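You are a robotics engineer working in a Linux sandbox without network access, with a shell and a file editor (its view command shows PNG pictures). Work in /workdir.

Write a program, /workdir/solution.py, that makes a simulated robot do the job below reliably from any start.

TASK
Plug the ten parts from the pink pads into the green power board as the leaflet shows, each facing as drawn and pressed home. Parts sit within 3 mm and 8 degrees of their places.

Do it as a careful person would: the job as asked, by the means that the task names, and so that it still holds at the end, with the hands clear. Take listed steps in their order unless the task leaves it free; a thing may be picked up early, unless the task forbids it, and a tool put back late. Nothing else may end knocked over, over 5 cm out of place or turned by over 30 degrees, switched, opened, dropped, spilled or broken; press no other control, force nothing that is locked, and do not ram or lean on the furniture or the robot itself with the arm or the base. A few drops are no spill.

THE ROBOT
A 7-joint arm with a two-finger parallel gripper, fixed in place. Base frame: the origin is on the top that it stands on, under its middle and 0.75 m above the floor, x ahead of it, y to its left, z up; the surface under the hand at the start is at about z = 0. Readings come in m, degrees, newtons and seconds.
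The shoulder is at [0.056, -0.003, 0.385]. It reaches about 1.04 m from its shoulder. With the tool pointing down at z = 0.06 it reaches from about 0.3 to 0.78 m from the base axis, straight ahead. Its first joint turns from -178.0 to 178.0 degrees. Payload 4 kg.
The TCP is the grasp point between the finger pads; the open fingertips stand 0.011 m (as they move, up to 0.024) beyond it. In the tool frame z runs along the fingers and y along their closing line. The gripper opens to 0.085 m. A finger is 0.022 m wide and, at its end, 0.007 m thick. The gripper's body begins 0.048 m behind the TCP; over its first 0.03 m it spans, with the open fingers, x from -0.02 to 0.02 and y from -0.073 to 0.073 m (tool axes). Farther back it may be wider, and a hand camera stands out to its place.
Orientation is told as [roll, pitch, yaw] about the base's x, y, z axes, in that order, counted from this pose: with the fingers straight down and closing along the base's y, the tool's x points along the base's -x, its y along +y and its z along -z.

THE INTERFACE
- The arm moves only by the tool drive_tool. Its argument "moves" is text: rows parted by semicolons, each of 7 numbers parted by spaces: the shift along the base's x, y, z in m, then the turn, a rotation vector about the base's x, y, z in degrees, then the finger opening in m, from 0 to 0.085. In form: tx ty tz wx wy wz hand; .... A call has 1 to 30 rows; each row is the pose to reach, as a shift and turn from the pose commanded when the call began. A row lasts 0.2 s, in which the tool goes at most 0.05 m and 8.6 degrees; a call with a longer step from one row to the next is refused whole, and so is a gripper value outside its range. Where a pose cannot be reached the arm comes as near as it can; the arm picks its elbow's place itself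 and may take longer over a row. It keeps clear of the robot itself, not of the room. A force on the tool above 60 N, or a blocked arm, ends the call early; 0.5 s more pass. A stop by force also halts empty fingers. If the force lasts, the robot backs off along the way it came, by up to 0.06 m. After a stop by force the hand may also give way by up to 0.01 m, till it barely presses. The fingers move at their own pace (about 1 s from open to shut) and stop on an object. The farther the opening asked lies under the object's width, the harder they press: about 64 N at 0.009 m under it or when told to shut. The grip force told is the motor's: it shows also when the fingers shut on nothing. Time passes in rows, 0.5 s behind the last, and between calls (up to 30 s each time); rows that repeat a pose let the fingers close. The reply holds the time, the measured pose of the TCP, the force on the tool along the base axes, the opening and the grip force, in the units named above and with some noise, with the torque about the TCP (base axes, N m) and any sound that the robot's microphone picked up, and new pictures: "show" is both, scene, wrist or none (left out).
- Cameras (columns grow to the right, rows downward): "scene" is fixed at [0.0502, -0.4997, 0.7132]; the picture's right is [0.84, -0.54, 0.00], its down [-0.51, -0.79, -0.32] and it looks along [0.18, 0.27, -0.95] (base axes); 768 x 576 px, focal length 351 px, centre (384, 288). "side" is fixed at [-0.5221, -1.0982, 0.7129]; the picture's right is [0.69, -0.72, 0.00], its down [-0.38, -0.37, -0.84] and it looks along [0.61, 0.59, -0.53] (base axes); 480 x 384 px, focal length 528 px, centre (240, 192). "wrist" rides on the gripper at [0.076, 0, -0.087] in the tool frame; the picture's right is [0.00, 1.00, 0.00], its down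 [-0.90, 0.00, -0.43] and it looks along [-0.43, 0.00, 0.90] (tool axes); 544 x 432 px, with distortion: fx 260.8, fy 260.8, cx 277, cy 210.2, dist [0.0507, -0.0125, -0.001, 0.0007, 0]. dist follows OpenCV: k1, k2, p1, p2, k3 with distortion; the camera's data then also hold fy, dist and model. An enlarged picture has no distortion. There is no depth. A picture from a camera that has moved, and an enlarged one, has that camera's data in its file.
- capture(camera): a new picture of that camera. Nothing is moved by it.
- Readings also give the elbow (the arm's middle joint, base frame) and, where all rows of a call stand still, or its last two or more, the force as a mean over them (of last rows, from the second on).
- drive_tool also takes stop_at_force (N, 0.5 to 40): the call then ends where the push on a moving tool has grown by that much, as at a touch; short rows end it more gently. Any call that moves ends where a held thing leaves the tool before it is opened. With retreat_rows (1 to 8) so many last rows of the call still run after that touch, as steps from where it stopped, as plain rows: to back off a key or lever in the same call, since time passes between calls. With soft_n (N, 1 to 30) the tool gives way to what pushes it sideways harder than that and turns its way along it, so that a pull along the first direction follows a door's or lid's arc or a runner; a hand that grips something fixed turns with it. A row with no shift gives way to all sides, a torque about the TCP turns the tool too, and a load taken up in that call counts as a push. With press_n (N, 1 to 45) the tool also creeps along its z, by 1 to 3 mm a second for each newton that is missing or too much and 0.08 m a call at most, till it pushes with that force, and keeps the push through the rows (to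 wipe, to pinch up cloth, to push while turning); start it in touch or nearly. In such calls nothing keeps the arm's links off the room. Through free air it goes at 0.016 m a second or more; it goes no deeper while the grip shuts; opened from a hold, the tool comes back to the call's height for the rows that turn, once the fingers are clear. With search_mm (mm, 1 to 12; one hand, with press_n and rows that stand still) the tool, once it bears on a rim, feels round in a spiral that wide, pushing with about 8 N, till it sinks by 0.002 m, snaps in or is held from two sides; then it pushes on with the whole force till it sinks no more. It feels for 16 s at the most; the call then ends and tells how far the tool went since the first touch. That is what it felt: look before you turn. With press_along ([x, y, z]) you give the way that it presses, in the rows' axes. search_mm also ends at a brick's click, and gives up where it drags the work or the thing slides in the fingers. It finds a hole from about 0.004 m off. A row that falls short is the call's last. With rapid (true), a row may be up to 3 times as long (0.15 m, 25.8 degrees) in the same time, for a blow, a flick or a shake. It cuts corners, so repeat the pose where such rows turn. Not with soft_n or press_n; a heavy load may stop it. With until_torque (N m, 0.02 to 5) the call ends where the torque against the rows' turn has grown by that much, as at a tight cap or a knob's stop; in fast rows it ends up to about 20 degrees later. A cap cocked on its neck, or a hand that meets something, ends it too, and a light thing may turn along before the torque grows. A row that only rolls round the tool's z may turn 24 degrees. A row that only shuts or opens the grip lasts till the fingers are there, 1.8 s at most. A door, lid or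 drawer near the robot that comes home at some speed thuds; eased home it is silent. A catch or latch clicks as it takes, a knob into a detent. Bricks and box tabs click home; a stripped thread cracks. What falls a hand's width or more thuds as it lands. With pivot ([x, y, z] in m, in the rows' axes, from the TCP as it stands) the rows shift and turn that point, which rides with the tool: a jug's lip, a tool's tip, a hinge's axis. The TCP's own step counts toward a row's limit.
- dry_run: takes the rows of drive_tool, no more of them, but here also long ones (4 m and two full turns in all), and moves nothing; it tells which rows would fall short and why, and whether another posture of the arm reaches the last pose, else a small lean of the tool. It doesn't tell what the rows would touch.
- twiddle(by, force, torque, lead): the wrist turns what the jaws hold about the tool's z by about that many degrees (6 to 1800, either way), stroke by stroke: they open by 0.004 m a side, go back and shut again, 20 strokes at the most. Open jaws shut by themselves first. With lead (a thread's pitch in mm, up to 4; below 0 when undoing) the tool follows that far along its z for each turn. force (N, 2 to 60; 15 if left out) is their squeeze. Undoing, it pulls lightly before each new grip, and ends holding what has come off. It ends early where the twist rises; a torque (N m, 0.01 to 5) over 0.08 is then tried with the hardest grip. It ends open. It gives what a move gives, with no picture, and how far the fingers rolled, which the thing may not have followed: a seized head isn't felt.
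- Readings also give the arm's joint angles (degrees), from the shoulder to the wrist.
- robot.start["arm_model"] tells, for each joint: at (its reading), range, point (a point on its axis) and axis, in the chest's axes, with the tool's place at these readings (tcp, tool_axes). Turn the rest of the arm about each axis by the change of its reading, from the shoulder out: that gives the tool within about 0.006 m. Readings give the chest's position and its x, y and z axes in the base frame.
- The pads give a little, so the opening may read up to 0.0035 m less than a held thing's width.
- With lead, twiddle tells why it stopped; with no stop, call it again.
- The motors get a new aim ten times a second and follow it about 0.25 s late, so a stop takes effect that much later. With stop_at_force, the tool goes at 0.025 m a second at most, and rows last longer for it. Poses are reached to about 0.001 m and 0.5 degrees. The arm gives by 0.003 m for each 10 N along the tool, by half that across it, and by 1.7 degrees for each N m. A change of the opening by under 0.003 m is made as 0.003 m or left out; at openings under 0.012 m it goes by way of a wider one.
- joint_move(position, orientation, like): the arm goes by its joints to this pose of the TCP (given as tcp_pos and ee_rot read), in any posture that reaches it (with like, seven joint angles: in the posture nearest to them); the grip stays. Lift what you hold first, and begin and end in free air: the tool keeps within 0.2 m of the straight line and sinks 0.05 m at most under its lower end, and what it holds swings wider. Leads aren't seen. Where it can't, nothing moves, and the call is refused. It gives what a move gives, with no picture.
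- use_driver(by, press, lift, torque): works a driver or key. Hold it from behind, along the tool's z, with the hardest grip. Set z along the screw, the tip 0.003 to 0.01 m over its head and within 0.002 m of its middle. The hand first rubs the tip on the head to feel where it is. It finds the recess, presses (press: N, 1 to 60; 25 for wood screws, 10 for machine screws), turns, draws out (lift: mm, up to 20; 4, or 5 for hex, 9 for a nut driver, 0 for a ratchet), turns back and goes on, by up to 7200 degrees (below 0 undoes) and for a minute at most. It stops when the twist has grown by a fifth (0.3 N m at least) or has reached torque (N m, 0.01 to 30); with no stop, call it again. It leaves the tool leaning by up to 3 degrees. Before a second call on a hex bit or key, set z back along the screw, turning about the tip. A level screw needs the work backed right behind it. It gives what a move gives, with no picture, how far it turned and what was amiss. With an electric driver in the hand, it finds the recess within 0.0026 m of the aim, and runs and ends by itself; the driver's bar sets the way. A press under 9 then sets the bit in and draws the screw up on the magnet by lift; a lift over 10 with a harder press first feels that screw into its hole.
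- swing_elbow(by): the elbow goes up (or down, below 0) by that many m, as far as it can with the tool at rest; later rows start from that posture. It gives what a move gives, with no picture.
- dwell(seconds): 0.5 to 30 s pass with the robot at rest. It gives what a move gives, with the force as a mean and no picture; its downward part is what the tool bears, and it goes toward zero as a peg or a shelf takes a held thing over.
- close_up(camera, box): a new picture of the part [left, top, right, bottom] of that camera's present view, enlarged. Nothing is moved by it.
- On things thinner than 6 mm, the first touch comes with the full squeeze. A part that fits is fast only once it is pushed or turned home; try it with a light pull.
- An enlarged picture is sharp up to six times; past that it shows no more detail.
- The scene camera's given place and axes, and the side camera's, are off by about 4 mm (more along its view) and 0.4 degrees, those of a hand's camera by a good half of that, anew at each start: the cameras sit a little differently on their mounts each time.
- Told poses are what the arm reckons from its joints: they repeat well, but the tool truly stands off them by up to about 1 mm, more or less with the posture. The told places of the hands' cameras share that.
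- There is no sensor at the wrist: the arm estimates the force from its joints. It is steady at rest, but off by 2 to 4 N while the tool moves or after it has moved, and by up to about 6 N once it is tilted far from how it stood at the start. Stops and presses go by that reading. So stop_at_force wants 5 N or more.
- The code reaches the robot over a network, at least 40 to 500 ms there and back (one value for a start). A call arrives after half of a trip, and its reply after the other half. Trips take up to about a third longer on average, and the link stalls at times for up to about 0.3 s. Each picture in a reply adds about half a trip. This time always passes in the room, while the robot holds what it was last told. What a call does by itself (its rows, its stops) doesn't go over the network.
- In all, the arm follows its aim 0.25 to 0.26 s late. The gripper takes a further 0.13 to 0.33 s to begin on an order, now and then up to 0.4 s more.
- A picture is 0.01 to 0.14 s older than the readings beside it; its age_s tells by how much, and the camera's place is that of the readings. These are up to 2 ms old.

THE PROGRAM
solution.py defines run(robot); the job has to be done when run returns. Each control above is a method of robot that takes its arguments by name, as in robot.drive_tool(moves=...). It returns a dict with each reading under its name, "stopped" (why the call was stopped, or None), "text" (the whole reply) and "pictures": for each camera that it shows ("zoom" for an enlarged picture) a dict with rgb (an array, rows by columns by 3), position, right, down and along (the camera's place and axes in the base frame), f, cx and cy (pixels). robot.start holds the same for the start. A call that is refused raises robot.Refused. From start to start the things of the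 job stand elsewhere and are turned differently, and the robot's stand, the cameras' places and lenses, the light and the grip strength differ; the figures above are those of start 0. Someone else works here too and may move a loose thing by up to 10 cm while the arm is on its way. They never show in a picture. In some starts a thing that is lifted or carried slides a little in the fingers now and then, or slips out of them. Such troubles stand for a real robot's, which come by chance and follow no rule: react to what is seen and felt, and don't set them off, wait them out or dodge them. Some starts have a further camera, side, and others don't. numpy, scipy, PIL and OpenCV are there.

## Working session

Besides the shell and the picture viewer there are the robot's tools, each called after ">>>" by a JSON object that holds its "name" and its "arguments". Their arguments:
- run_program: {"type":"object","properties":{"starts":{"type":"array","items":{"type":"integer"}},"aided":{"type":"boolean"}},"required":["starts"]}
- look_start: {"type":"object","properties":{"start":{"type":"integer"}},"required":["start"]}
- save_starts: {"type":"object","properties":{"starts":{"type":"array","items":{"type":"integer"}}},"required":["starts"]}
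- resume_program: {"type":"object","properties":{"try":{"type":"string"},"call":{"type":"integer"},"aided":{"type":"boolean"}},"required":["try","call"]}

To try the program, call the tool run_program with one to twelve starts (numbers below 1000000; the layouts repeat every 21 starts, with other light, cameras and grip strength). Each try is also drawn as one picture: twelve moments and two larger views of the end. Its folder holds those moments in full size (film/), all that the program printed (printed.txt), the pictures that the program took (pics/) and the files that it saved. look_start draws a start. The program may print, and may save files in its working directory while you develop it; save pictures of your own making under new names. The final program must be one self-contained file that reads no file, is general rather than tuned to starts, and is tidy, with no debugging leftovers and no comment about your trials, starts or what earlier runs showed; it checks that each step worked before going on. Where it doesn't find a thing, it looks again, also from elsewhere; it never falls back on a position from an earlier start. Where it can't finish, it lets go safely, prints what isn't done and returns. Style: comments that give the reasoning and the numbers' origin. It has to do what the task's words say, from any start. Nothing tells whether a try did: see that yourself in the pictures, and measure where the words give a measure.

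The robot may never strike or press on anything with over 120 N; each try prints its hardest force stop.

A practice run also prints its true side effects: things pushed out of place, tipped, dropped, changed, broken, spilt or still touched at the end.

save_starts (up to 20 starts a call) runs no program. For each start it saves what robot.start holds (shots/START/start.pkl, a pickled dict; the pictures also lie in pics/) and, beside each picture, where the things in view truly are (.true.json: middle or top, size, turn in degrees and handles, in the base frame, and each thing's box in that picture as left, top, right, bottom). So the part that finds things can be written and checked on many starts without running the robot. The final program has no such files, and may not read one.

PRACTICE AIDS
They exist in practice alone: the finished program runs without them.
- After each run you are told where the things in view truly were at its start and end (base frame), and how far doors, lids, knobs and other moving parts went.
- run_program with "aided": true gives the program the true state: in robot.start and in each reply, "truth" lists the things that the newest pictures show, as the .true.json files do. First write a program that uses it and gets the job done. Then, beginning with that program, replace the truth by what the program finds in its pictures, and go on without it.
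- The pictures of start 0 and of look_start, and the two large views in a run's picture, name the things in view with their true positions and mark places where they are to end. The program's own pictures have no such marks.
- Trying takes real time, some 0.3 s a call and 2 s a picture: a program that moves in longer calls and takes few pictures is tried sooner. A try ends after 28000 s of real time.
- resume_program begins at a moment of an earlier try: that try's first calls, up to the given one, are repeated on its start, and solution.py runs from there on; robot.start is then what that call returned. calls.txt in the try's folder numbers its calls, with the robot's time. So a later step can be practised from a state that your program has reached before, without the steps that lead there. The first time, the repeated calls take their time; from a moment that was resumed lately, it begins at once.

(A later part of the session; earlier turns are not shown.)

```bash
cd /workdir && cat src/b_shape.py src/e_arm.py
```

```text
# ----------------------------------------------------------------------------
# Shapes made of coloured boxes, and fitting their edges to pictures
# ----------------------------------------------------------------------------

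def box(x, y, z, colour, radius=0.0):
    """A box from its three spans; a span of no length makes it a print on a face."""
    return np.array([x[0], y[0], z[0]], float), np.array([x[1], y[1], z[1]], float), colour, radius


def entry(lo, hi, origin, rays):
    """For each ray and box, how many ray lengths from the origin it enters (inf: never)."""
    scale = (1 / np.where(np.abs(rays) < 1e-9, 1e-9, rays)).astype(np.float32)
    near, far = np.float32(0), np.float32(np.inf)
    for k in range(3):
        a = np.float32(lo[:, k] - origin[k]) * scale[..., k, None]
        b = np.float32(hi[:, k] - origin[k]) * scale[..., k, None]
        near, far = np.maximum(near, np.minimum(a, b)), np.minimum(far, np.maximum(a, b))
    return np.where(near <= far, near, np.inf)


class Shape:
    """Boxes, with points along all their edges `pitch` mm apart: way runs along an edge, n1 and n2 are its faces."""

    def __init__(self, boxes, pitch=1.0):
        self.boxes = boxes
        self.lo, self.hi = (np.array([b[i] for b in boxes]) for i in (0, 1))
        self.solid = (self.hi - self.lo).min(1) > 0
        self.size = self.hi.max(0) - self.lo.min(0)
        self.middle = (self.hi.max(0) + self.lo.min(0)) / 2
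        self.solids = solids(*np.dstack([self.lo, self.hi])[self.solid])
        self.corners = np.array([c for lo, hi in zip(self.lo[self.solid], self.hi[self.solid])
                                 for c in itertools.product(*zip(lo, hi))])
        rows = []
        for index, (lo, hi, colour, radius) in enumerate(boxes):
            for k, i, j in ((0, 1, 2), (1, 2, 0), (2, 0, 1)):
                count = int((hi[k] - lo[k]) / pitch + 0.27) * (colour != "text")  # lettering has no outline
                sides = [(-1, 1) if hi[a] > lo[a] else (0,) for a in (i, j)]
                for si, sj in itertools.product(*sides):
                    n1, n2 = np.eye(3)[i] * si, np.eye(3)[j] * sj
                    core = (lo + hi) / 2 + (n1 + n2) * ((hi - lo) / 2 - radius)
                    for t in (np.arange(count) + 0.5) / max(count, 1) - 0.5:
                        rows.append(np.r_[core + np.eye(3)[k] * t * (hi[k] - lo[k] - 2 * radius),
                                          np.eye(3)[k], n1, n2, radius, index])
        rows = np.array(rows)
        self.core, self.way, self.n1, self.n2 = (rows[:, a:a + 3] for a in (0, 3, 6, 9))
        self.radius, self.owner = rows[:, 12:13], rows[:, 13].astype(int)
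        # Prints are known to be lighter (+1) or darker (-1) than what surrounds them.
        light = np.array([1 if b[2] in ("white", "yellow") else -1 for b in boxes])
        self.tone = (light * ~self.solid)[self.owner]

    def hides(self, eye, points, owner=None):
        """Which points lie behind one of the boxes (other than their own) for that eye."""
        rays = points - eye
        first = entry(self.lo[self.solid] + 0.03, self.hi[self.solid] - 0.03, eye, rays)
        if owner is not None:
            first[owner[:, None] == np.flatnonzero(self.solid)] = np.inf
        return first.min(1) < 1 - 0.05 / np.linalg.norm(rays, axis=1)

    def hit(self, eye, rays):
        """The first box along each ray, and how far it is (inf: none). Prints lie on top of their face."""
        far = entry(self.lo, self.hi, eye, rays)
        return (far * (1 - 1e-4 * ~self.solid)).argmin(-1), far.min(-1)

    def aspects(self):
        """For 400 directions of view: 90 points spread over what shows, their boxes, and the area."""
        z = np.linspace(-0.9975, 0.9975, 400)
        spiral = np.arange(400) * np.pi * (3 - np.sqrt(5))
        ways = np.c_[np.sqrt(1 - z * z) * np.cos(spiral), np.sqrt(1 - z * z) * np.sin(spiral), z]
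        scatter = (np.arange(500)[:, None] * [0.7548777, 0.5698403]) % 1  # fills a square evenly
        points, boxes, areas = [], [], []
        for way in ways:
            across = unit(np.cross(way, EZ))
            plane = np.array([across, np.cross(way, across)])
            flat = (self.corners - self.middle) @ plane.T
            eye = self.middle + 1000 * way
            rays = self.middle + (flat.min(0) + scatter * np.ptp(flat, axis=0)) @ plane - eye
            first, far = self.hit(eye, rays)
            shown = np.flatnonzero(np.isfinite(far))
            some = np.resize(shown, 90)
            points.append(eye + rays[some] * far[some, None] - self.middle)
            boxes.append(first[some])
            areas.append(np.ptp(flat, axis=0).prod() * len(shown) / len(rays))
        return np.float32(ways), np.float32(points), np.array(boxes), np.array(areas)

    def edges(self, eye):
        """Points on all edges as they appear from the eye, and which of them show."""
        sight = eye - self.core
        f1, f2 = (sight * self.n1).sum(1) > 0, (sight * self.n2).sum(1) > 0
        # A rounded edge appears at its crest between two seen faces, else where the sight grazes it.
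        crest = unit(self.n1 + self.n2)
        graze = unit(np.cross(self.way, sight))
        graze *= np.sign((graze * crest).sum(1, keepdims=True))
        points = self.core + self.radius * np.where((f1 & f2)[:, None], crest, graze)
        shown = f1 | f2 | ~self.solid[self.owner]
        shown[shown] = ~self.hides(eye, points[shown], self.owner[shown])
        return points, shown


class View:
    """One picture, undistorted, with its camera's pose T (right, down, along)."""

    def __init__(self, picture, T=None):
        self.rgb, self.f = np.ascontiguousarray(picture["rgb"], np.uint8), picture["f"]
        self.centre = np.array([picture["cx"], picture["cy"]]) - 0.5
        if picture.get("dist") is not None:
            K = np.array([[self.f, 0, self.centre[0]], [0, self.f, self.centre[1]], [0, 0, 1]])
            self.rgb = cv2.undistort(self.rgb, K, np.array(picture["dist"], float))
        axes = np.array([picture[k] for k in ("right", "down", "along")], float).T
        self.T = pose(squared_up(axes), 1000 * np.array(picture["position"], float)) if T is None else T
        self.size = np.array(self.rgb.shape[1::-1])
        # Colour gradients as a tensor, relative to the brightness so that shaded edges count too.
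        soft = cv2.GaussianBlur(self.rgb.astype(np.float32), (0, 0), 1.0)
        level = cv2.GaussianBlur(soft.mean(2), (0, 0), 2.0)[..., None] + 40
        gx, gy = (cv2.Sobel(soft, cv2.CV_32F, a, 1 - a, scale=1 / 8) / level for a in (1, 0))
        self.tensor = np.dstack([(gx * gx).sum(2), (gx * gy).sum(2), (gy * gy).sum(2)])
        self.slope = np.dstack([gx.sum(2), gy.sum(2)])

    def project(self, points):
        c = carry(inv(self.T), points)
        return self.f * c[..., :2] / np.maximum(c[..., 2:], 1) + self.centre

    def rays(self, pixels):
        flat = (np.asarray(pixels, float) - self.centre) / self.f
        return np.concatenate([flat, np.ones_like(flat[..., :1])], -1) @ self.T[:3, :3].T

    def on_level(self, pixels, z):
        rays = self.rays(pixels)
        return self.T[:3, 3] + rays * (z - self.T[2, 3]) / np.minimum(rays[..., 2:], -1e-3)

    def inside(self, pixels, border=0):
        return ((pixels >= border) & (pixels <= self.size - 1 - border)).all(-1)


def sample(image, pixels):
    return cv2.remap(image, np.float32(pixels), None, cv2.INTER_LINEAR)


class Matches:
    """For each visible edge point of a shape, the picture's four best edges along its normal."""

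    def __init__(self, shape, T, view, reach, others=()):
        eye = view.T[:3, 3]
        points, shown = shape.edges(carry(inv(T), eye))
        world = carry(T, points)
        shown &= view.inside(view.project(world), 4)
        for other, where in others:
            back = inv(where)
            shown[shown] = ~other.hides(carry(back, eye), carry(back, world[shown]))
        self.view, self.index = view, np.flatnonzero(shown)
        self.points, world = points[shown], world[shown]
        self.pixels = view.project(world)
        self.grain = np.maximum(carry(inv(view.T), world)[:, 2], 1) / view.f  # mm per pixel
        along = view.project(world + shape.way[shown] @ T[:3, :3].T) - self.pixels
        # Foreshortened edges crowd their points; weigh them by their length in the picture.
        self.length = np.minimum(np.linalg.norm(along, axis=1) * self.grain, 1)
        along = unit(along)
        self.normal = along[:, ::-1] * [1, -1]
        self.offset = self.strength = np.zeros((0, 4))
        if not len(world):
            return
        most = int(np.clip(reach / np.median(self.grain), 4, 40))
        steps = np.arange(-most - 1, most + 2)
        line = self.pixels[:, None] + steps[:, None] * self.normal[:, None]
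        J = sum(sample(view.tensor, line + s * along[:, None]) for s in (-2, 0, 2)) / 3
        nx, ny = self.normal[:, :1], self.normal[:, 1:]
        across = J[..., 0] * nx * nx + 2 * J[..., 1] * nx * ny + J[..., 2] * ny * ny
        # Edges that run more than about 25 degrees off the expected way cancel out here.
        value = np.sqrt(np.maximum(across - 4 * (J[..., 0] + J[..., 2] - across), 0))
        outward = view.project(world + 0.1 * (shape.n1 + shape.n2)[shown] @ T[:3, :3].T) - self.pixels
        rise = self.normal * (-shape.tone[shown] * (outward * self.normal).sum(1))[:, None]
        value *= (sample(view.slope, line) * rise[:, None]).sum(2) >= 0
        a, b, c = value[:, :-2], value[:, 1:-1], value[:, 2:]
        peak = np.where((b > a) & (b >= c), b, 0)
        place = steps[1:-1] + np.clip((c - a) / (2 * np.maximum(2 * b - a - c, 1e-9)), -0.5, 0.5)
        strength = peak ** 2 / (peak ** 2 + 0.025 ** 2)  # camera grain stays under 0.01
        best = np.argsort(-strength * (1 - 0.5 * np.abs(place) / most), axis=1)[:, :4]
        self.offset = np.take_along_axis(place, best, 1)
        self.strength = np.take_along_axis(strength, best, 1)

    def gaps(self, T, blur):
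        """Gap (mm) from each point to its likely edge, its weight, and how well an edge is met."""
        moved = ((self.view.project(carry(T, self.points)) - self.pixels) * self.normal).sum(1)
        gap = (self.offset - moved[:, None]) * self.grain[:, None]
        blur = np.maximum(blur, 0.8 * self.grain)[:, None]
        near = self.strength * np.exp(-0.5 * (gap / blur) ** 2)
        total = near.sum(1)
        return ((near * gap).sum(1) / (total + 1e-9), self.length * total / (total + 0.25),
                near.max(1, initial=0))

    def slopes(self, T):
        """How each point moves along its normal (mm) as T is nudged."""
        arm = self.points @ T[:3, :3].T
        c = carry(inv(self.view.T), arm + T[:3, 3])
        pull = np.c_[self.normal, -(self.normal * c[:, :2]).sum(1) / c[:, 2]] @ self.view.T[:3, :3].T
        return np.c_[pull, np.cross(arm, pull)]


def fit(shape, T, views, reaches=(2.5, 1.2, 0.6), prior=None, others=()):
    """Pull a shape's pose onto the edges in the views, searching within each reach (mm) in turn.

    prior is a pose and its 6 x 6 inverse covariance. Returns the pose and the share of the visible
    edges that were met.
    """
    # The tool stands off its told pose differently in each posture, so each of several views may slip.
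    slips, give = np.zeros((len(views), 3)), 0.3 if len(views) > 1 else 0.01
    stiffness = np.diag([0.3] * 3 + [30] * 3 + [give ** -2] * slips.size)  # the first six only damp
    for reach in reaches:
        found = [Matches(shape, shift(slip) @ T, view, reach, others) for view, slip in zip(views, slips)]
        for blur in reach * np.array([0.5, 0.4, 0.3, 0.25, 0.2]):
            H, g = stiffness.copy(), np.r_[np.zeros(6), -slips.ravel() / give ** 2]
            for m, slip, own in zip(found, slips, np.eye(len(views))):
                gap, weight, _ = m.gaps(shift(slip) @ T, blur)
                J = m.slopes(T)
                J = np.c_[J, np.kron(own, J[:, :3])]
                # Neighbouring points err alike, so each counts as if it were good to 0.3 mm only.
                H += J.T * weight @ J / 0.3 ** 2
                g += J.T @ (weight * gap) / 0.3 ** 2
            if prior is not None:
                H[:6, :6] += prior[1]
                g[:6] += prior[1] @ difference(prior[0], T)
            step = np.linalg.solve(H, g)
            T, slips = nudged(T, step[:6]), slips + step[6:].reshape(-1, 3)
    met = sum((m.gaps(shift(slip) @ T, 0.2)[2] * m.length).sum() for m, slip in zip(found, slips))
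    return T, met / (sum(m.length.sum() for m in found) + 5)


# ----------------------------------------------------------------------------
# The arm
# ----------------------------------------------------------------------------

class Mishap(Exception):
    """A step did not work; the job looks again and tries anew."""


class Slipped(Mishap):
    """The part has left the fingers."""


class Moved(Mishap):
    """The board or a pad is no longer where it was."""


class Unseen(Mishap):
    """The held part does not show as it should."""


class Lost(Mishap):
    """A part is not to be found, or not to be got at."""


TOOL_DOWN = np.diag([-1.0, 1.0, -1.0])
# The hand camera's mount as specified; how it really sits is measured on the board.
CAMERA = pose(np.array([[0, 1, 0], [-0.9026, 0, -0.4305], [-0.4305, 0, 0.9026]]).T, (76, 0, -87))
# The camera sees the fingertips 34 degrees off the tool's axis; a sight at 11 degrees is well clear of them.
SIGHT = turn(EY, -11) @ EZ
ROOM = 10.0  # that the hand keeps from all things on its way from one place to another


class Joints:
    """Forward and inverse kinematics, from the arm's own description. Angles in radians."""

    # Degrees kept from each joint's end stop, so that the short straight moves never meet one.
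    SPARE = np.array([8, 6, 8, 2, 10, 4, 10])

    def __init__(self, start):
        model = start["arm_model"]
        chest = pose(np.array(start["chest axes"]).T, 1000 * np.array(start["chest position"]))
        self.at, self.limits = np.radians(model["at"]), np.radians(model["range"])
        self.points = carry(chest, 1000 * np.array(model["point"]))
        self.axes = unit(np.array(model["axis"]) @ chest[:3, :3].T)
        self.tool = chest @ pose(squared_up(np.array(model["tool_axes"]).T), 1000 * np.array(model["tcp"]))
        upright, points, _ = self.forward(np.zeros(7))
        self.shoulder, self.upright = np.r_[points[0, :2], points[1, 2]], upright[:3, :3]
        self.upper, self.fore, self.hand = np.diff([*points[1::2, 2], upright[2, 3]])

    def forward(self, q):
        """The tool's pose, and a point on each joint's axis with that axis."""
        T, points, axes = np.eye(4), [], []
        turns = Rotation.from_rotvec(self.axes * (q - self.at)[:, None]).as_matrix()
        for R, point, axis in zip(turns, self.points, self.axes):
            points.append(carry(T, point))
< truncated lines 283-291 >
...ow) * [1, 1, 1, 300, 300, 300]
            if np.abs(error).max() < 0.3:
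                return q if (self.room(q) > self.SPARE / 2).all() else None
            J = np.c_[np.cross(axes, now[:3, 3] - points), 300 * axes].T
            q = q + J.T @ np.linalg.solve(J @ J.T + 10 * np.eye(6), error)
        return None

    def room(self, q):
        return np.degrees(np.minimum(q - self.limits[:, 0], self.limits[:, 1] - q))

    def best(self, T, near=None):
        """The easiest posture for T and its cost (inf: out of reach), taking the links as straight."""
        reach = T[:3, 3] - self.hand * T[:3, 2] - self.shoulder
        d = np.linalg.norm(reach)
        bend = (d * d - self.upper ** 2 - self.fore ** 2) / (2 * self.upper * self.fore)
        if not -1 < bend < 0.95:  # an elbow straighter than 18 degrees moves the tool poorly
            return None, np.inf
        # The elbow lies on a circle about the line from shoulder to wrist; keep it on the upper half.
        swing = np.radians(np.arange(-60, 61, 5.0))[:, None]
        out = (d * d + self.upper ** 2 - self.fore ** 2) / (2 * d)
        aside = unit(np.cross(reach, EZ))
        elbow = reach * out / d + np.sqrt(self.upper ** 2 - out ** 2) * (
            np.cos(swing) * np.cross(aside, reach / d) + np.sin(swing) * aside)
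        z3, z4 = elbow / self.upper, (reach - elbow) / self.fore
        hinge = unit(np.cross(z3, z4))

        def euler(M):
            return np.stack([np.arctan2(M[:, 1, 2], M[:, 0, 2]), np.arccos(np.clip(M[:, 2, 2], -1, 1)),
                             np.arctan2(M[:, 2, 1], -M[:, 2, 0])], 1)

        shoulder = euler(np.stack([np.cross(hinge, z3), hinge, z3], 2)) * [1, 1, -1]
        wrist = euler(np.stack([np.cross(hinge, z4), hinge, z4], 1) @ T[:3, :3] @ self.upright.T) * [-1, 1, -1]
        q = np.concatenate([np.c_[shoulder, np.full(len(swing), np.arccos(bend)), w]
                            for w in (wrist, wrist * [1, -1, 1] + [np.pi, 0, np.pi])])
        q = (q + np.pi) % (2 * np.pi) - np.pi
        room = self.room(q)
        cost = np.tile(swing[:, 0], 2) ** 2 + (np.maximum(1 - room / 30, 0) ** 2).sum(1) + (q[:, 5] < 0)
        cost += np.maximum(1 - np.abs(q[:, 5]) / 0.25, 0)  # a straight wrist spins at each small move
        if near is not None:
            cost += 0.04 * ((q - near) ** 2).sum(1)
        cost[(room < self.SPARE).any(1)] = np.inf
        return q[cost.argmin()], cost.min()

    def posture(self, T, near=None):
        q, cost = self.best(T, near)
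        return self.follow(q, T) if np.isfinite(cost) else None

    def between(self, a, b):
        """Postures from a to b, bent so that the tool keeps near the straight line and leans little."""
        A, B = self.forward(a)[0], self.forward(b)[0]
        way, bounds = [], (self.limits + np.radians(np.outer(self.SPARE, (0.5, -0.5)))).T
        for share in np.linspace(0, 1, self.legs(a, b) + 1)[1:-1]:
            q = even = a + share * (b - a)
            wanted = A + share * (B - A)
            for _ in range(6):
                T, points, axes = self.forward(q)
                # A radian of lean counts as 150 mm of distance, a radian of any joint as 60.
                J = np.c_[np.cross(axes, T[:3, 3] - points), 150 * np.cross(axes, T[:3, 2]), 60 * np.eye(7)].T
                error = np.r_[wanted[:3, 3] - T[:3, 3], 150 * (unit(wanted[:3, 2]) - T[:3, 2]), 60 * (even - q)]
                q = np.clip(q + np.linalg.lstsq(J, error)[0], *bounds)
            way.append(q)
        return [a, *way, b]

    @staticmethod
    def legs(a, b):
        """Into how many joint moves to part a way so that the tool bows out by 30 mm at the most."""
        return int(np.ceil((np.abs(b - a) / np.radians([35, 25, 40, 35, 45, 40, 120])).max() - 0.01))

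    def bulk(self, q, carried):
        """The solids of the forearm, and of all that the tool carries, in this posture."""
        T, points, axes = self.forward(q)
        along = unit(points[5] - points[3])
        across = unit(np.cross(axes[3], along))
        forearm = pose(np.array([across, np.cross(along, across), along]).T, points[3])
        return np.concatenate([placed(T, carried), placed(forearm, solids(((-52, 52), (-60, 60), (-50, self.fore))))])


class Arm:
    """The robot's controls in mm and poses. T is the tool as measured, aim as last commanded."""

    def __init__(self, robot):
        self.robot, self.joints = robot, Joints(robot.start)
        self.lens = robot.start["pictures"]["wrist"]
        self.camera = CAMERA
        self.snapped = False
        self.note(robot.start)
        self.aim, self.opening = self.T, min(self.gap, 85)

    def note(self, reply):
        """Take in a reply's readings, and whether a snap was heard or the part was lost."""
        self.T = pose(Rotation.from_euler("xyz", reply["ee_rot"], degrees=True).as_matrix() @ TOOL_DOWN,
                      1000 * np.array(reply["tcp_pos"]))
        self.q, self.gap = np.radians(reply["joint angles"]), 1000 * reply["finger_gap"]
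        self.force, self.squeeze = np.array(reply["force"]), reply["gripper_force"]
        heard = [line for line in reply["text"].splitlines() if line.startswith("heard")]
        self.snapped |= any(word in line for line in heard for word in ("snap", "click"))
        self.stopped = reply["stopped"]
        if self.stopped:
            self.aim = self.T
            if "left the tool" in self.stopped:
                raise Slipped("the part slipped out of the fingers")

    def glide(self, T, pace=20.0, opening=None, detour=(), **options):
        """Go straight to T at `pace` mm a row, after the shifts of a detour; tells whether the move ran to its end."""
        self.opening = self.opening if opening is None else opening
        step = difference(T, self.aim) * [1, 1, 1, *[180 / np.pi] * 3]
        count = int(np.clip(np.ceil(max(np.linalg.norm(step[:3]) / pace, np.linalg.norm(step[3:]) / 5)), 1, 27))
        shares = np.minimum(np.arange(1, count + 2) / count, 1)  # a last row at rest lets the arm settle
        steps = [np.r_[aside, 0, 0, 0] for aside in detour] + [share * step for share in shares]
        rows = [np.r_[step[:3] / 1000, step[3:], self.opening / 1000] for step in steps]
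        try:
            reply = self.robot.drive_tool(moves="; ".join(" ".join(f"{v:.5f}" for v in row) for row in rows), **options)
        except self.robot.Refused as refusal:
            raise Mishap(f"a move was refused: {refusal}")
        self.aim = T
        self.note(reply)
        return not self.stopped

    def settle(self, T, ways=(EX, EY), point=np.zeros(3)):
        """Go to T in free air, until a point of the tool is within 0.3 mm of its place along these ways.

        The arm makes no step under 1 mm, so it lands anywhere within 0.6 mm of its aim and cannot be
        nudged from there. It can step aside and land anew, though; about one landing in three is good.
        """
        if not np.allclose(T, self.aim):
            self.glide(T)
        drift = np.zeros(3)
        for count in range(12):
            error = carry(self.T, point) - carry(T, point)
            if np.linalg.norm(error + drift) > 4:
                raise Mishap("the tool fell short of its place")
            if np.linalg.norm(ways @ error) < 0.25 + 0.02 * count and np.linalg.norm(error) < 1:
                return
            # What goes beyond that scatter, or comes again and again, is an error of the aim as kept here.
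            error -= 0.75 * np.clip(error, -0.6, 0.6)
            self.aim, drift = shift(error) @ self.aim, drift + error
            self.glide(T, detour=[2.5 * unit(np.array([1, np.tan(2.4 * count)])[:len(ways)] @ ways)])

    def grip(self, opening):
        self.opening = float(np.clip(opening, 0, 85))
        self.note(self.robot.drive_tool(moves=f"0 0 0 0 0 0 {self.opening / 1000:.4f}"))

    def is_clear(self, postures, carried, obstacles):
        """Whether the hand has room all along the way through these postures."""
        way = [postures[0]]
        for a, b in zip(postures, postures[1:]):
            # No point of the hand is farther than these levers (mm) from each joint.
            count = int(np.abs(b - a) @ [700, 700, 500, 500, 300, 350, 110] / 25) + 2
            way += list(np.linspace(a, b, count)[1:])
        chunks = ([self.joints.bulk(q, carried) for q in way[first::4]] for first in range(min(4, len(way))))
        return all(clearance(np.concatenate(chunk), obstacles)[0] > ROOM for chunk in chunks)

    def escape(self, q, carried, obstacles):
        """The postures of the shortest straight way from a tight place to where the hand has room."""
        ways = [turn(EZ, azimuth) @ turn(EY, lean) @ EZ for lean in (0, 30, 60, 90) for azimuth in range(0, 360, 30)]
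        steps = np.arange(0, 76, 5)[:, None, None] * np.array(ways)
        gaps = clearance(self.joints.bulk(q, carried), obstacles, steps.reshape(-1, 3), ROOM + 4).reshape(-1, len(ways))
        gaps[np.minimum.accumulate(gaps) < min(gaps[0, 0] - 0.5, ROOM)] = -np.inf  # it must not get tighter first
        for row in (5, 10, 15) * int(gaps[0, 0] <= ROOM):
            for way in np.argsort(-gaps[row], kind="stable")[:(gaps[row] > ROOM + 1).sum()]:
                out = self.joints.follow(q, shift(steps[row, way]) @ self.joints.forward(q)[0])
                if out is not None and self.is_clear([out], carried, obstacles):
                    return [q, out]
        return [q]

    def exits(self, q, carried, obstacles):
        """Ways from a posture to ever more room, with their costs: up, and away from what is tall."""
        start = self.escape(q, carried, obstacles)
        yield 0, start
        q, tall = start[-1], obstacles[obstacles[:, 3, 2] > 45]
        for lift, aside in ((30, 0), (80, 0), (170, 0), (10, 60), (50, 120), (140, 120), (220, 220)):
            steps = np.array([turn(EZ, azimuth) @ (aside, 0, lift) for azimuth in range(0, 360, 30 if aside else 360)])
            for step in steps[np.argsort(-clearance(self.joints.bulk(q, carried), tall, steps, 300))]:
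                out = self.joints.follow(q, shift(step) @ self.joints.forward(q)[0])
                if out is not None and self.is_clear([q, out], carried, obstacles):
                    yield lift + 2 * aside, start + [out]
                    break

    def route(self, goal, carried, obstacles):
        """Postures that lead to the goal through free air, as low and as straight as will do."""
        ends = itertools.product(*(self.exits(q, carried, obstacles) for q in (self.q, goal)))
        ends = [(out, back[::-1]) for (_, out), (_, back) in sorted(ends, key=lambda pair: pair[0][0] + pair[1][0])]
        for out, back in ends:
            middle = self.joints.between(out[-1], back[0])
            if self.is_clear(middle, carried, obstacles):
                return out + middle[1:-1] + back
        # A detour leans the upper arm back and opens the elbow, which raises the hand.
        usual, scatter = [0, -0.3, 0, -0.3, 0, 0.2, 0], [0.25, 0.2, 0.2, 0.3, 0.2, 0.4, 0.3]
        bends = np.random.default_rng(0).normal(usual, scatter, (300, 7))
        for bend, (out, back) in zip(sorted(bends, key=np.linalg.norm), itertools.cycle(ends[::-1][:12])):
            middle = [out[-1], (out[-1] + back[0]) / 2 + bend, back[0]]
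            if (self.joints.room(middle[1]) > 0).all() and self.is_clear(middle, carried, obstacles):
                return out + middle[1:-1] + back
        raise Mishap("no clear way for the arm")

    def travel(self, goal, obstacles, load=solids()):
        """Go to a posture by the joints, in legs so short that the robot keeps to the checked way."""
        way = self.route(goal, np.concatenate([hand(self.gap), load]), obstacles)
        for a, b in zip(way, way[1:]):
            for q in np.linspace(a, b, self.joints.legs(a, b) + 1)[1:]:
                T = self.joints.forward(q)[0]
                try:
                    reply = self.robot.joint_move(
                        position=(T[:3, 3] / 1000).tolist(), like=np.degrees(q).tolist(),
                        orientation=Rotation.from_matrix(T[:3, :3] @ TOOL_DOWN).as_euler("xyz", degrees=True).tolist())
                except self.robot.Refused:
                    self.glide(T)  # over one leg the straight way is much the same
                else:
                    self.aim = T
                    self.note(reply)
                if self.stopped or np.linalg.norm(self.T[:3, 3] - T[:3, 3]) > 10:
                    raise Mishap(f"the arm did not get through: {self.stopped}")

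    def face(self, target, distance, obstacles, taken=(), screens=solids(), load=solids()):
        """Bring the camera to where it sees the target past the screens, from another side than those taken."""
        options = []
        for lean, azimuth in itertools.product((14, 26, 38), range(0, 360, 30)):
            outward = turn(EZ, azimuth) @ turn(EY, lean)
            apart = min((slant((eye - target) @ outward) for eye in taken), default=90)
            beam = placed(pose(outward, target), solids(((-4, 4), (-4, 4), (10, distance))))
            # Views 40 degrees apart fix the depth about as well as the other two directions.
            fault = max(40 - apart, 0) / 8 + abs(lean - 26) / 40 + (8 - clearance(beam, screens, enough=8)[0]) / 6
            for yaw in range(0, 360, 30):
                R = turn(EZ, yaw) @ TOOL_DOWN
                R = turn(np.cross(outward[:, 2], R @ SIGHT), np.degrees(np.arccos(-outward[:, 2] @ R @ SIGHT))) @ R
                T = pose(R, target + distance * outward[:, 2] - R @ CAMERA[:3, 3])
                q, cost = self.joints.best(T, self.q)
                if np.isfinite(cost):
                    options.append((fault + cost + 0.15 * np.abs(q - self.q).sum(), T))
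        carried = np.concatenate([hand(self.gap), load])
        for _, T in sorted(options, key=lambda option: option[0]):
            q = self.joints.posture(T, self.q)
            if q is not None and self.is_clear([q], carried, obstacles):
                return self.travel(q, obstacles, load)
        if distance > 350:
            raise Mishap("no place to look from")
        self.face(target, 1.3 * distance, obstacles, taken, screens, load)

    def look(self, target, width):
        """A picture from the hand camera, enlarged to show `width` mm across at the target."""
        x, y, z = carry(inv(self.T @ self.camera), target)
        whole = np.array(self.lens["rgb"].shape[1::-1], float)
        size = np.clip(width * self.lens["f"] / z / whole[0], 1 / 6, 0.95) * whole
        middle = self.lens["f"] * np.array([x, y]) / z + [self.lens["cx"], self.lens["cy"]]
        corner = np.clip(middle - size / 2, 0, whole - size)
        reply = self.robot.close_up(camera="wrist", box=np.r_[corner, corner + size].tolist())
        # The camera's place is taken from the tool's, so that what it sees is right for the fingers.
        return View(reply["pictures"]["zoom"], self.T @ self.camera)
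```

```bash
cd /workdir && cat src/f_sight.py src/g_plane.py
```

```text
# ----------------------------------------------------------------------------
# Finding a part's pose from its colours
# ----------------------------------------------------------------------------

# Colours in a picture that is balanced so that the pads come out as PINK.
PINK, WOOD = (170, 120, 132), (150, 100, 45)
PAINTS = dict(black=(40, 41, 42), white=(220, 224, 223), yellow=(224, 204, 40), navy=(53, 100, 179),
              purple=(89, 52, 127), teal=(30, 94, 100), blue=(59, 131, 228), red=(201, 53, 48),
              green=(110, 209, 97), gold=(208, 170, 57), metal=(180, 186, 184))
BLACK, *SHINY = (list(PAINTS).index(name) for name in ("black", "gold", "metal"))
SURE = 2.0  # the most that one pixel may say for or against a colour (a log of odds)
BINS = (48, 48, 16)


def colour_bins(rgb):
    """Bin by the logs of red / green, blue / green and brightness: shade shifts only the last."""
    r, g, b = np.moveaxis(np.log(np.minimum(rgb, 300) + 12), -1, 0)  # the 12 calms the grain of dark pixels
    index = [(r - g + 1.2) / 3, (b - g + 1.6) / 3, (np.maximum(np.maximum(r, g), b) - 2.6) / 3.2]
    return np.ravel_multi_index([(v * n).astype(int) for v, n in zip(index, BINS)], BINS, mode="clip")


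def density(rgb, blur):
    counts = np.bincount(colour_bins(rgb).ravel(), minlength=np.prod(BINS)).reshape(BINS)
    return gaussian_filter(counts / max(counts.sum(), 1), blur, mode="nearest").ravel()


@functools.cache
def paint_densities():
    """How each paint may look: lit directly or by what the pads and the wood throw back, with gloss or glare."""
    def linear(colour):
        return (np.array(colour) / 255) ** 2.2

    where, direct, strength, glaring, sheen = np.random.default_rng(0).random((5, 30000, 1))
    bounce = 0.5 * np.where(where < 0.7, linear(PINK), linear(WOOD))
    light = (bounce + direct ** 0.7 * (1 - bounce)) * 0.45 * 3.7 ** strength
    gloss = np.where(glaring < 0.12, 0.5 * sheen ** 2, light * (0.007 + 0.032 * sheen))
    looks = (255 * (linear(paint) * light + gloss) ** (1 / 2.2) for paint in PAINTS.values())
    return np.array([density(rgb, (1, 1, 0.6)) for rgb in looks])


@functools.cache
def paint_numbers(shape):
    """Each box's place in PAINTS, or one past the end for colours that tell nothing."""
    return np.array([list(PAINTS).index(b[2]) if b[2] in PAINTS else len(PAINTS) for b in shape.boxes])


class Evidence:
    """What each pixel of a view says for each paint, against the colours that surround the target.

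    Pixels within `radius` of the target do not count as surroundings. Those that show one of the
    other shapes say nothing, unless it is a pad or the bare board, which no part resembles.
    """

    def __init__(self, view, balance, target, radius=0, others=()):
        self.view, self.eye = view, view.T[:3, 3]
        depth = carry(inv(view.T), target)[2]
        self.scale = max(round(0.4 * view.f / depth), 1)  # pixels of about 0.4 mm are fine enough
        self.grain = self.scale * depth / view.f
        w, h = view.size // self.scale
        rgb = cv2.resize(view.rgb[:h * self.scale, :w * self.scale], (w, h), interpolation=cv2.INTER_AREA) * balance
        self.pixels = (np.dstack(np.meshgrid(np.arange(w), np.arange(h))) + 0.5) * self.scale - 0.5
        self.depth, self.taken, self.says = np.full((h, w), np.inf), np.zeros((h, w), bool), np.zeros((h, w))
        for shape, T in others:
            self.leave_out(shape, T)
        far = np.linalg.norm(self.pixels - view.project(target), axis=2) * depth / view.f > radius
        around = rgb[far & ~self.taken][::3]
        usual = density(np.concatenate([around * shade for shade in (1, 1, 0.7, 0.5, 0.35)]), (0.8, 0.8, 0.8))
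        odds = (paint_densities() + 1e-5) / (usual + 0.03 * paint_densities().sum(0) + 4e-5)
        odds[SHINY] = 0.5 + 0.5 * odds[SHINY]  # these often mirror their surroundings
        # So do glossy black faces, dimly: no dark pixel (under about 80) speaks against black.
        dark = np.arange(len(usual)) % BINS[2] <= 9
        odds[BLACK, dark] = np.maximum(odds[BLACK, dark], 1)
        table = np.c_[np.clip(np.log(odds), -SURE, SURE).T / SURE, np.zeros(len(usual))]
        self.says = np.float32(table)[colour_bins(rgb)]
        self.says[self.taken] = self.says[[0, -1]] = self.says[:, [0, -1]] = 0

    def leave_out(self, shape, T):
        cells, boxes, far = self.covered(shape, T)
        self.depth[cells] = far
        self.taken[cells] = np.array([b[2] not in ("pink", "board") for b in shape.boxes])[boxes]
        self.says[self.taken] = 0

    def covered(self, shape, T):
        """The cells in which a shape shows in front of the others, which of its boxes shows there, and how far."""
        corners = self.view.project(carry(T, shape.corners)) / self.scale
        (left, top), (right, bottom) = np.clip([corners.min(0), corners.max(0) + 2], 0, 1e4).astype(int)
        back, window = inv(T), np.s_[top:bottom, left:right]
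        first, far = shape.hit(carry(back, self.eye), self.view.rays(self.pixels[window]) @ back[:3, :3].T)
        rows, columns = np.nonzero(far < self.depth[window])
        return (rows + top, columns + left), first[rows, columns], far[rows, columns]

    def rate(self, shape, T):
        """How much of a shape's picture (mm2) has the right colours, less how much has wrong ones; and its area."""
        cells, boxes, _ = self.covered(shape, T)
        paints = paint_numbers(shape)[boxes]
        counts = np.where(np.isin(paints, SHINY), 0.3, paints < len(PAINTS)) * ~self.taken[cells]
        return np.array([self.says[(*cells, paints)].sum(), counts.sum()]) * self.grain ** 2

    def rate_many(self, shape, R, middles):
        """The first figure of rate, roughly, for many turns and places of the shape's middle."""
        ways, points, boxes, areas = shape.aspects
        aspect = (np.float32(np.einsum("nij,ni->nj", R, self.eye - middles)) @ ways.T).argmax(1)
        back = inv(self.view.T)
        c = points[aspect] @ np.float32(back[:3, :3] @ R).transpose(0, 2, 1) + np.float32(carry(back, middles))[:, None]
        h, w, n = self.says.shape
        column, row = (np.clip((c[..., k] / c[..., 2] * self.view.f + self.view.centre[k] + 0.5) / self.scale,
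                               0, most - 1).astype(int) for k, most in enumerate((w, h)))
        said = self.says.ravel()[(row * w + column) * n + paint_numbers(shape)[boxes][aspect]]
        return said.mean(1) * areas[aspect]

    def heat(self, kind, grid):
        """How much more of each of a kind's telling colours shows at each point of a level grid than around it."""
        cells = (self.view.project(grid) + 0.5) / self.scale - 0.5
        blur = 0.5 * kind.radius / (grid[0, 1, 0] - grid[0, 0, 0])
        shares = []
        for name in kind.tells:
            shown = sample(np.maximum(self.says[..., list(PAINTS).index(name)], 0) ** 2, cells)
            shares.append(cv2.GaussianBlur(shown, (0, 0), blur) - 1.5 * cv2.GaussianBlur(shown, (0, 0), 3 * blur))
        # Its main colour has to show; the small patches of the others may be hidden or outshone.
        return (np.maximum(shares[0], 0) * np.maximum(shares[1:], 0.02).prod(0)) ** (1 / len(shares))


def guesses(kind, evidence, T, spread, most=8):
    """Distinct likely poses near T, by hill climbing from many random ones.

    spread holds, as rows, the shifts (mm) and turns (radians) by which the pose may be off; turns
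    of a radian or more mean that the part may lie any way up.
    """
    shape, chance = kind.shape, np.random.default_rng(0)
    tumbled = np.abs(spread[:, 3:]).max() >= 1

    def rated(R, p):
        return R, p, sum(e.rate_many(shape, R, p) for e in evidence)

    def shaken(R, p, mm, degrees):
        sizes = (np.linalg.norm(spread.reshape(-1, 2, 3), axis=2) / [mm, np.radians(degrees)]).max(1)
        steps = chance.normal(size=(len(p), len(spread))) @ (spread / np.maximum(sizes, 1)[:, None])
        return rated(Rotation.from_rotvec(steps[:, 3:]).as_matrix() @ R, p + steps[:, :3])

    def climbed(R, p, score, rounds, mm, degrees):
        for _ in range(rounds):
            new = shaken(R, p, mm, degrees)
            better = new[2] > score
            R[better], p[better], score[better] = (values[better] for values in new)
        return R, p, score

    def best(R, p, score, count, degrees):
        order = np.argsort(-score)[:600]
        likeness = np.max([R[order].reshape(-1, 9) @ (R[order] @ S[:3, :3]).reshape(-1, 9).T for S in kind.turns], 0)
        order = order[~np.triu(likeness > 1 + 2 * np.cos(np.radians(degrees)) + 1e-6, 1).any(0)][:count]
        return R[order], p[order], score[order]

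    R, p, score = shaken(T[:3, :3], np.tile(carry(T, shape.middle), (3000, 1)), 100, 360)
    if tumbled:
        # Once the place is roughly known, spend the guesses on the turn.
        p = np.median(p[np.argsort(-score)[:40]], axis=0) + chance.normal(0, 2, (8000, 3))
        found = climbed(*best(*rated(Rotation.random(len(p), chance).as_matrix(), p), 500, 0), 12, 1.2, 8)
        found = best(*climbed(*best(*found, 120, 15), 20, 0.7, 5), 30, 25)
        # A boxy part looks much the same after quarter turns about its body, so try those of the best too.
        R, p, _ = best(*found, 6, 25)
        turned = R[:, None] @ Rotation.create_group("O").as_matrix()
        p = p[:, None] + (R[:, None] - turned) @ (kind.body - shape.middle)
        found = map(np.concatenate, zip(found, rated(turned.reshape(-1, 3, 3), p.reshape(-1, 3))))
    else:
        found = best(R, p, score, 100, 0)
    apart = 20 if tumbled else 5
    R, p, score = best(*climbed(*best(*climbed(*found, 25, 0.7, 5), 24, apart), 50, 0.3, 2.5), most, apart)
    return [pose(r, c - r @ shape.middle) for r, c, s in zip(R, p, score) if s >= score[0] - 0.3 * abs(score[0])]


class Sighting:
    """A pose fitted to the edges, with how well the colours match (-1 to 1) and the share of edges met."""

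    def __init__(self, kind, evidence, T, others, prior=None):
        self.T, self.share = fit(kind.shape, T, [e.view for e in evidence], (2, 1.2, 0.6), prior, others)
        self.right, self.area = sum(e.rate(kind.shape, self.T) for e in evidence)
        self.match, self.prior = self.right / (self.area + 20), prior


def likeliest(kind, evidence, starts, others, shakes=0):
    """The best of the fits from these (pose, prior) pairs; shaking it gets it out of near misses."""
    def merit(s):
        return 0.6 * s.right / most + s.share

    found = [Sighting(kind, evidence, T, others, prior) for T, prior in starts]
    most, chance = max(max(abs(s.right) for s in found), 1), np.random.default_rng(0)
    best = max(found, key=merit)
    for count in range(shakes):
        if count > 3 and best.share > 0.72:
            break
        size = (1 + count % 2) * np.array([0.4, 0.4, 0.4, 0.08, 0.08, 0.08])
        T = nudged(best.T @ shift(kind.body), chance.normal(0, size)) @ shift(-kind.body)
        best = max(best, Sighting(kind, evidence, T, others, best.prior), key=merit)
    return best


def anyhow(mm):
    """The spread, for guesses, of a part that is within so many mm of a place and may lie any way up."""
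    return np.diag([mm, mm, mm, 3, 3, 3.0])
# ----------------------------------------------------------------------------
# Finding the big things roughly, by their hue in pictures laid flat onto the bench
# ----------------------------------------------------------------------------

def level_grid(middle, half, step, z):
    ticks = np.arange(-(half // step), half // step + 1) * float(step)
    return np.dstack([*np.meshgrid(middle[0] + ticks, middle[1] + ticks), np.full((len(ticks),) * 2, z)])


def hues(views, grid):
    """Maps from 0 to 1 of what is pink in any view, and of what is unlike wood and pads in all that show it.

    Glare and the hand whiten or hide the wood, but in another place in each view.
    """
    pink, grey = np.zeros(grid.shape[:2], np.float32), np.full(grid.shape[:2], np.nan, np.float32)
    for view in views:
        pixels = view.project(grid)
        r, g, b = np.moveaxis(np.log(sample(cv2.GaussianBlur(view.rgb, (0, 0), 0.8), pixels) + np.float32(12)), -1, 0)
        # log(r / g) and log(b / g) are about 0.32 and 0.09 on the pads, 0.39 and -0.57 on the wood.
        pink = np.maximum(pink, np.clip(np.min([r - g - 0.12, 0.7 - r + g, b - g + 0.2], axis=0) / 0.1, 0, 1))
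        grey = np.fmin(grey, np.where(view.inside(pixels), np.clip((0.29 - r + g) / 0.14, 0, 1), np.nan))
    return pink, grey


def peaks(heat, apart, count):
    """Rows and columns of the highest points of a map, some cells apart."""
    heat, found = heat.copy(), []
    for _ in range(count):
        row, column = np.unravel_index(heat.argmax(), heat.shape)
        found.append((row, column))
        cv2.circle(heat, (int(column), int(row)), int(apart), -1.0, -1)
    return found


def beyond(points, size):
    """How far points lie outside a rectangle about the origin (below 0: inside)."""
    return (np.abs(points[..., :2]) - np.divide(size, 2)).max(-1)


def rectangles(hue, grid, size, count):
    """Likely poses of a rectangle that has the hue while its rim of 16 mm has not, with scores up to 1.

    Up to half of it may lie where the map is blank.
    """
    step = grid[0, 1, 0] - grid[0, 0, 0]
    offsets = level_grid((0, 0), np.hypot(*size) / 2 + 24, step, 0)
    maps = np.float32(np.dstack([np.nan_to_num(hue - 0.5), np.isfinite(hue)]))

    def mean(part):
        total, seen = cv2.split(cv2.filter2D(maps, -1, np.float32(part / part.sum()), borderType=cv2.BORDER_CONSTANT))
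        return total / np.maximum(seen, 0.5)

    best, way = np.full(hue.shape, -np.inf), np.zeros(hue.shape)
    for yaw in np.arange(0, 180, np.degrees(2 * step / max(size))):
        out = beyond(offsets @ turn(EZ, yaw), size)
        score = (mean(out < 0) + mean(np.abs(out + 12) < 12)) / 2 - mean(np.abs(out - 8) < 8)
        best, way = np.maximum(score, best), np.where(score > best, yaw, way)
    return [(pose(turn(EZ, way[cell]), grid[cell] * [1, 1, 0]), best[cell])
            for cell in peaks(best, 0.8 * min(size) / step, count)]


def find_pads(views, grid):
    """The two pads, or fewer. Glare makes some wood look pink in each view, so if need be each counts by itself."""
    found = []
    for some in [views] + [[view] for view in reversed(views)]:
        for T, score in rectangles(hues(some, grid)[0], grid, (153, 153), 2):
            # A pad scores about 0.7, other things up to 0.35; the board lies between the pads.
            if score > 0.5 and all(np.linalg.norm(T - other) > 200 for other in found):
                found.append(T)
        if len(found) > 1:
            break
    return found[:2]
```

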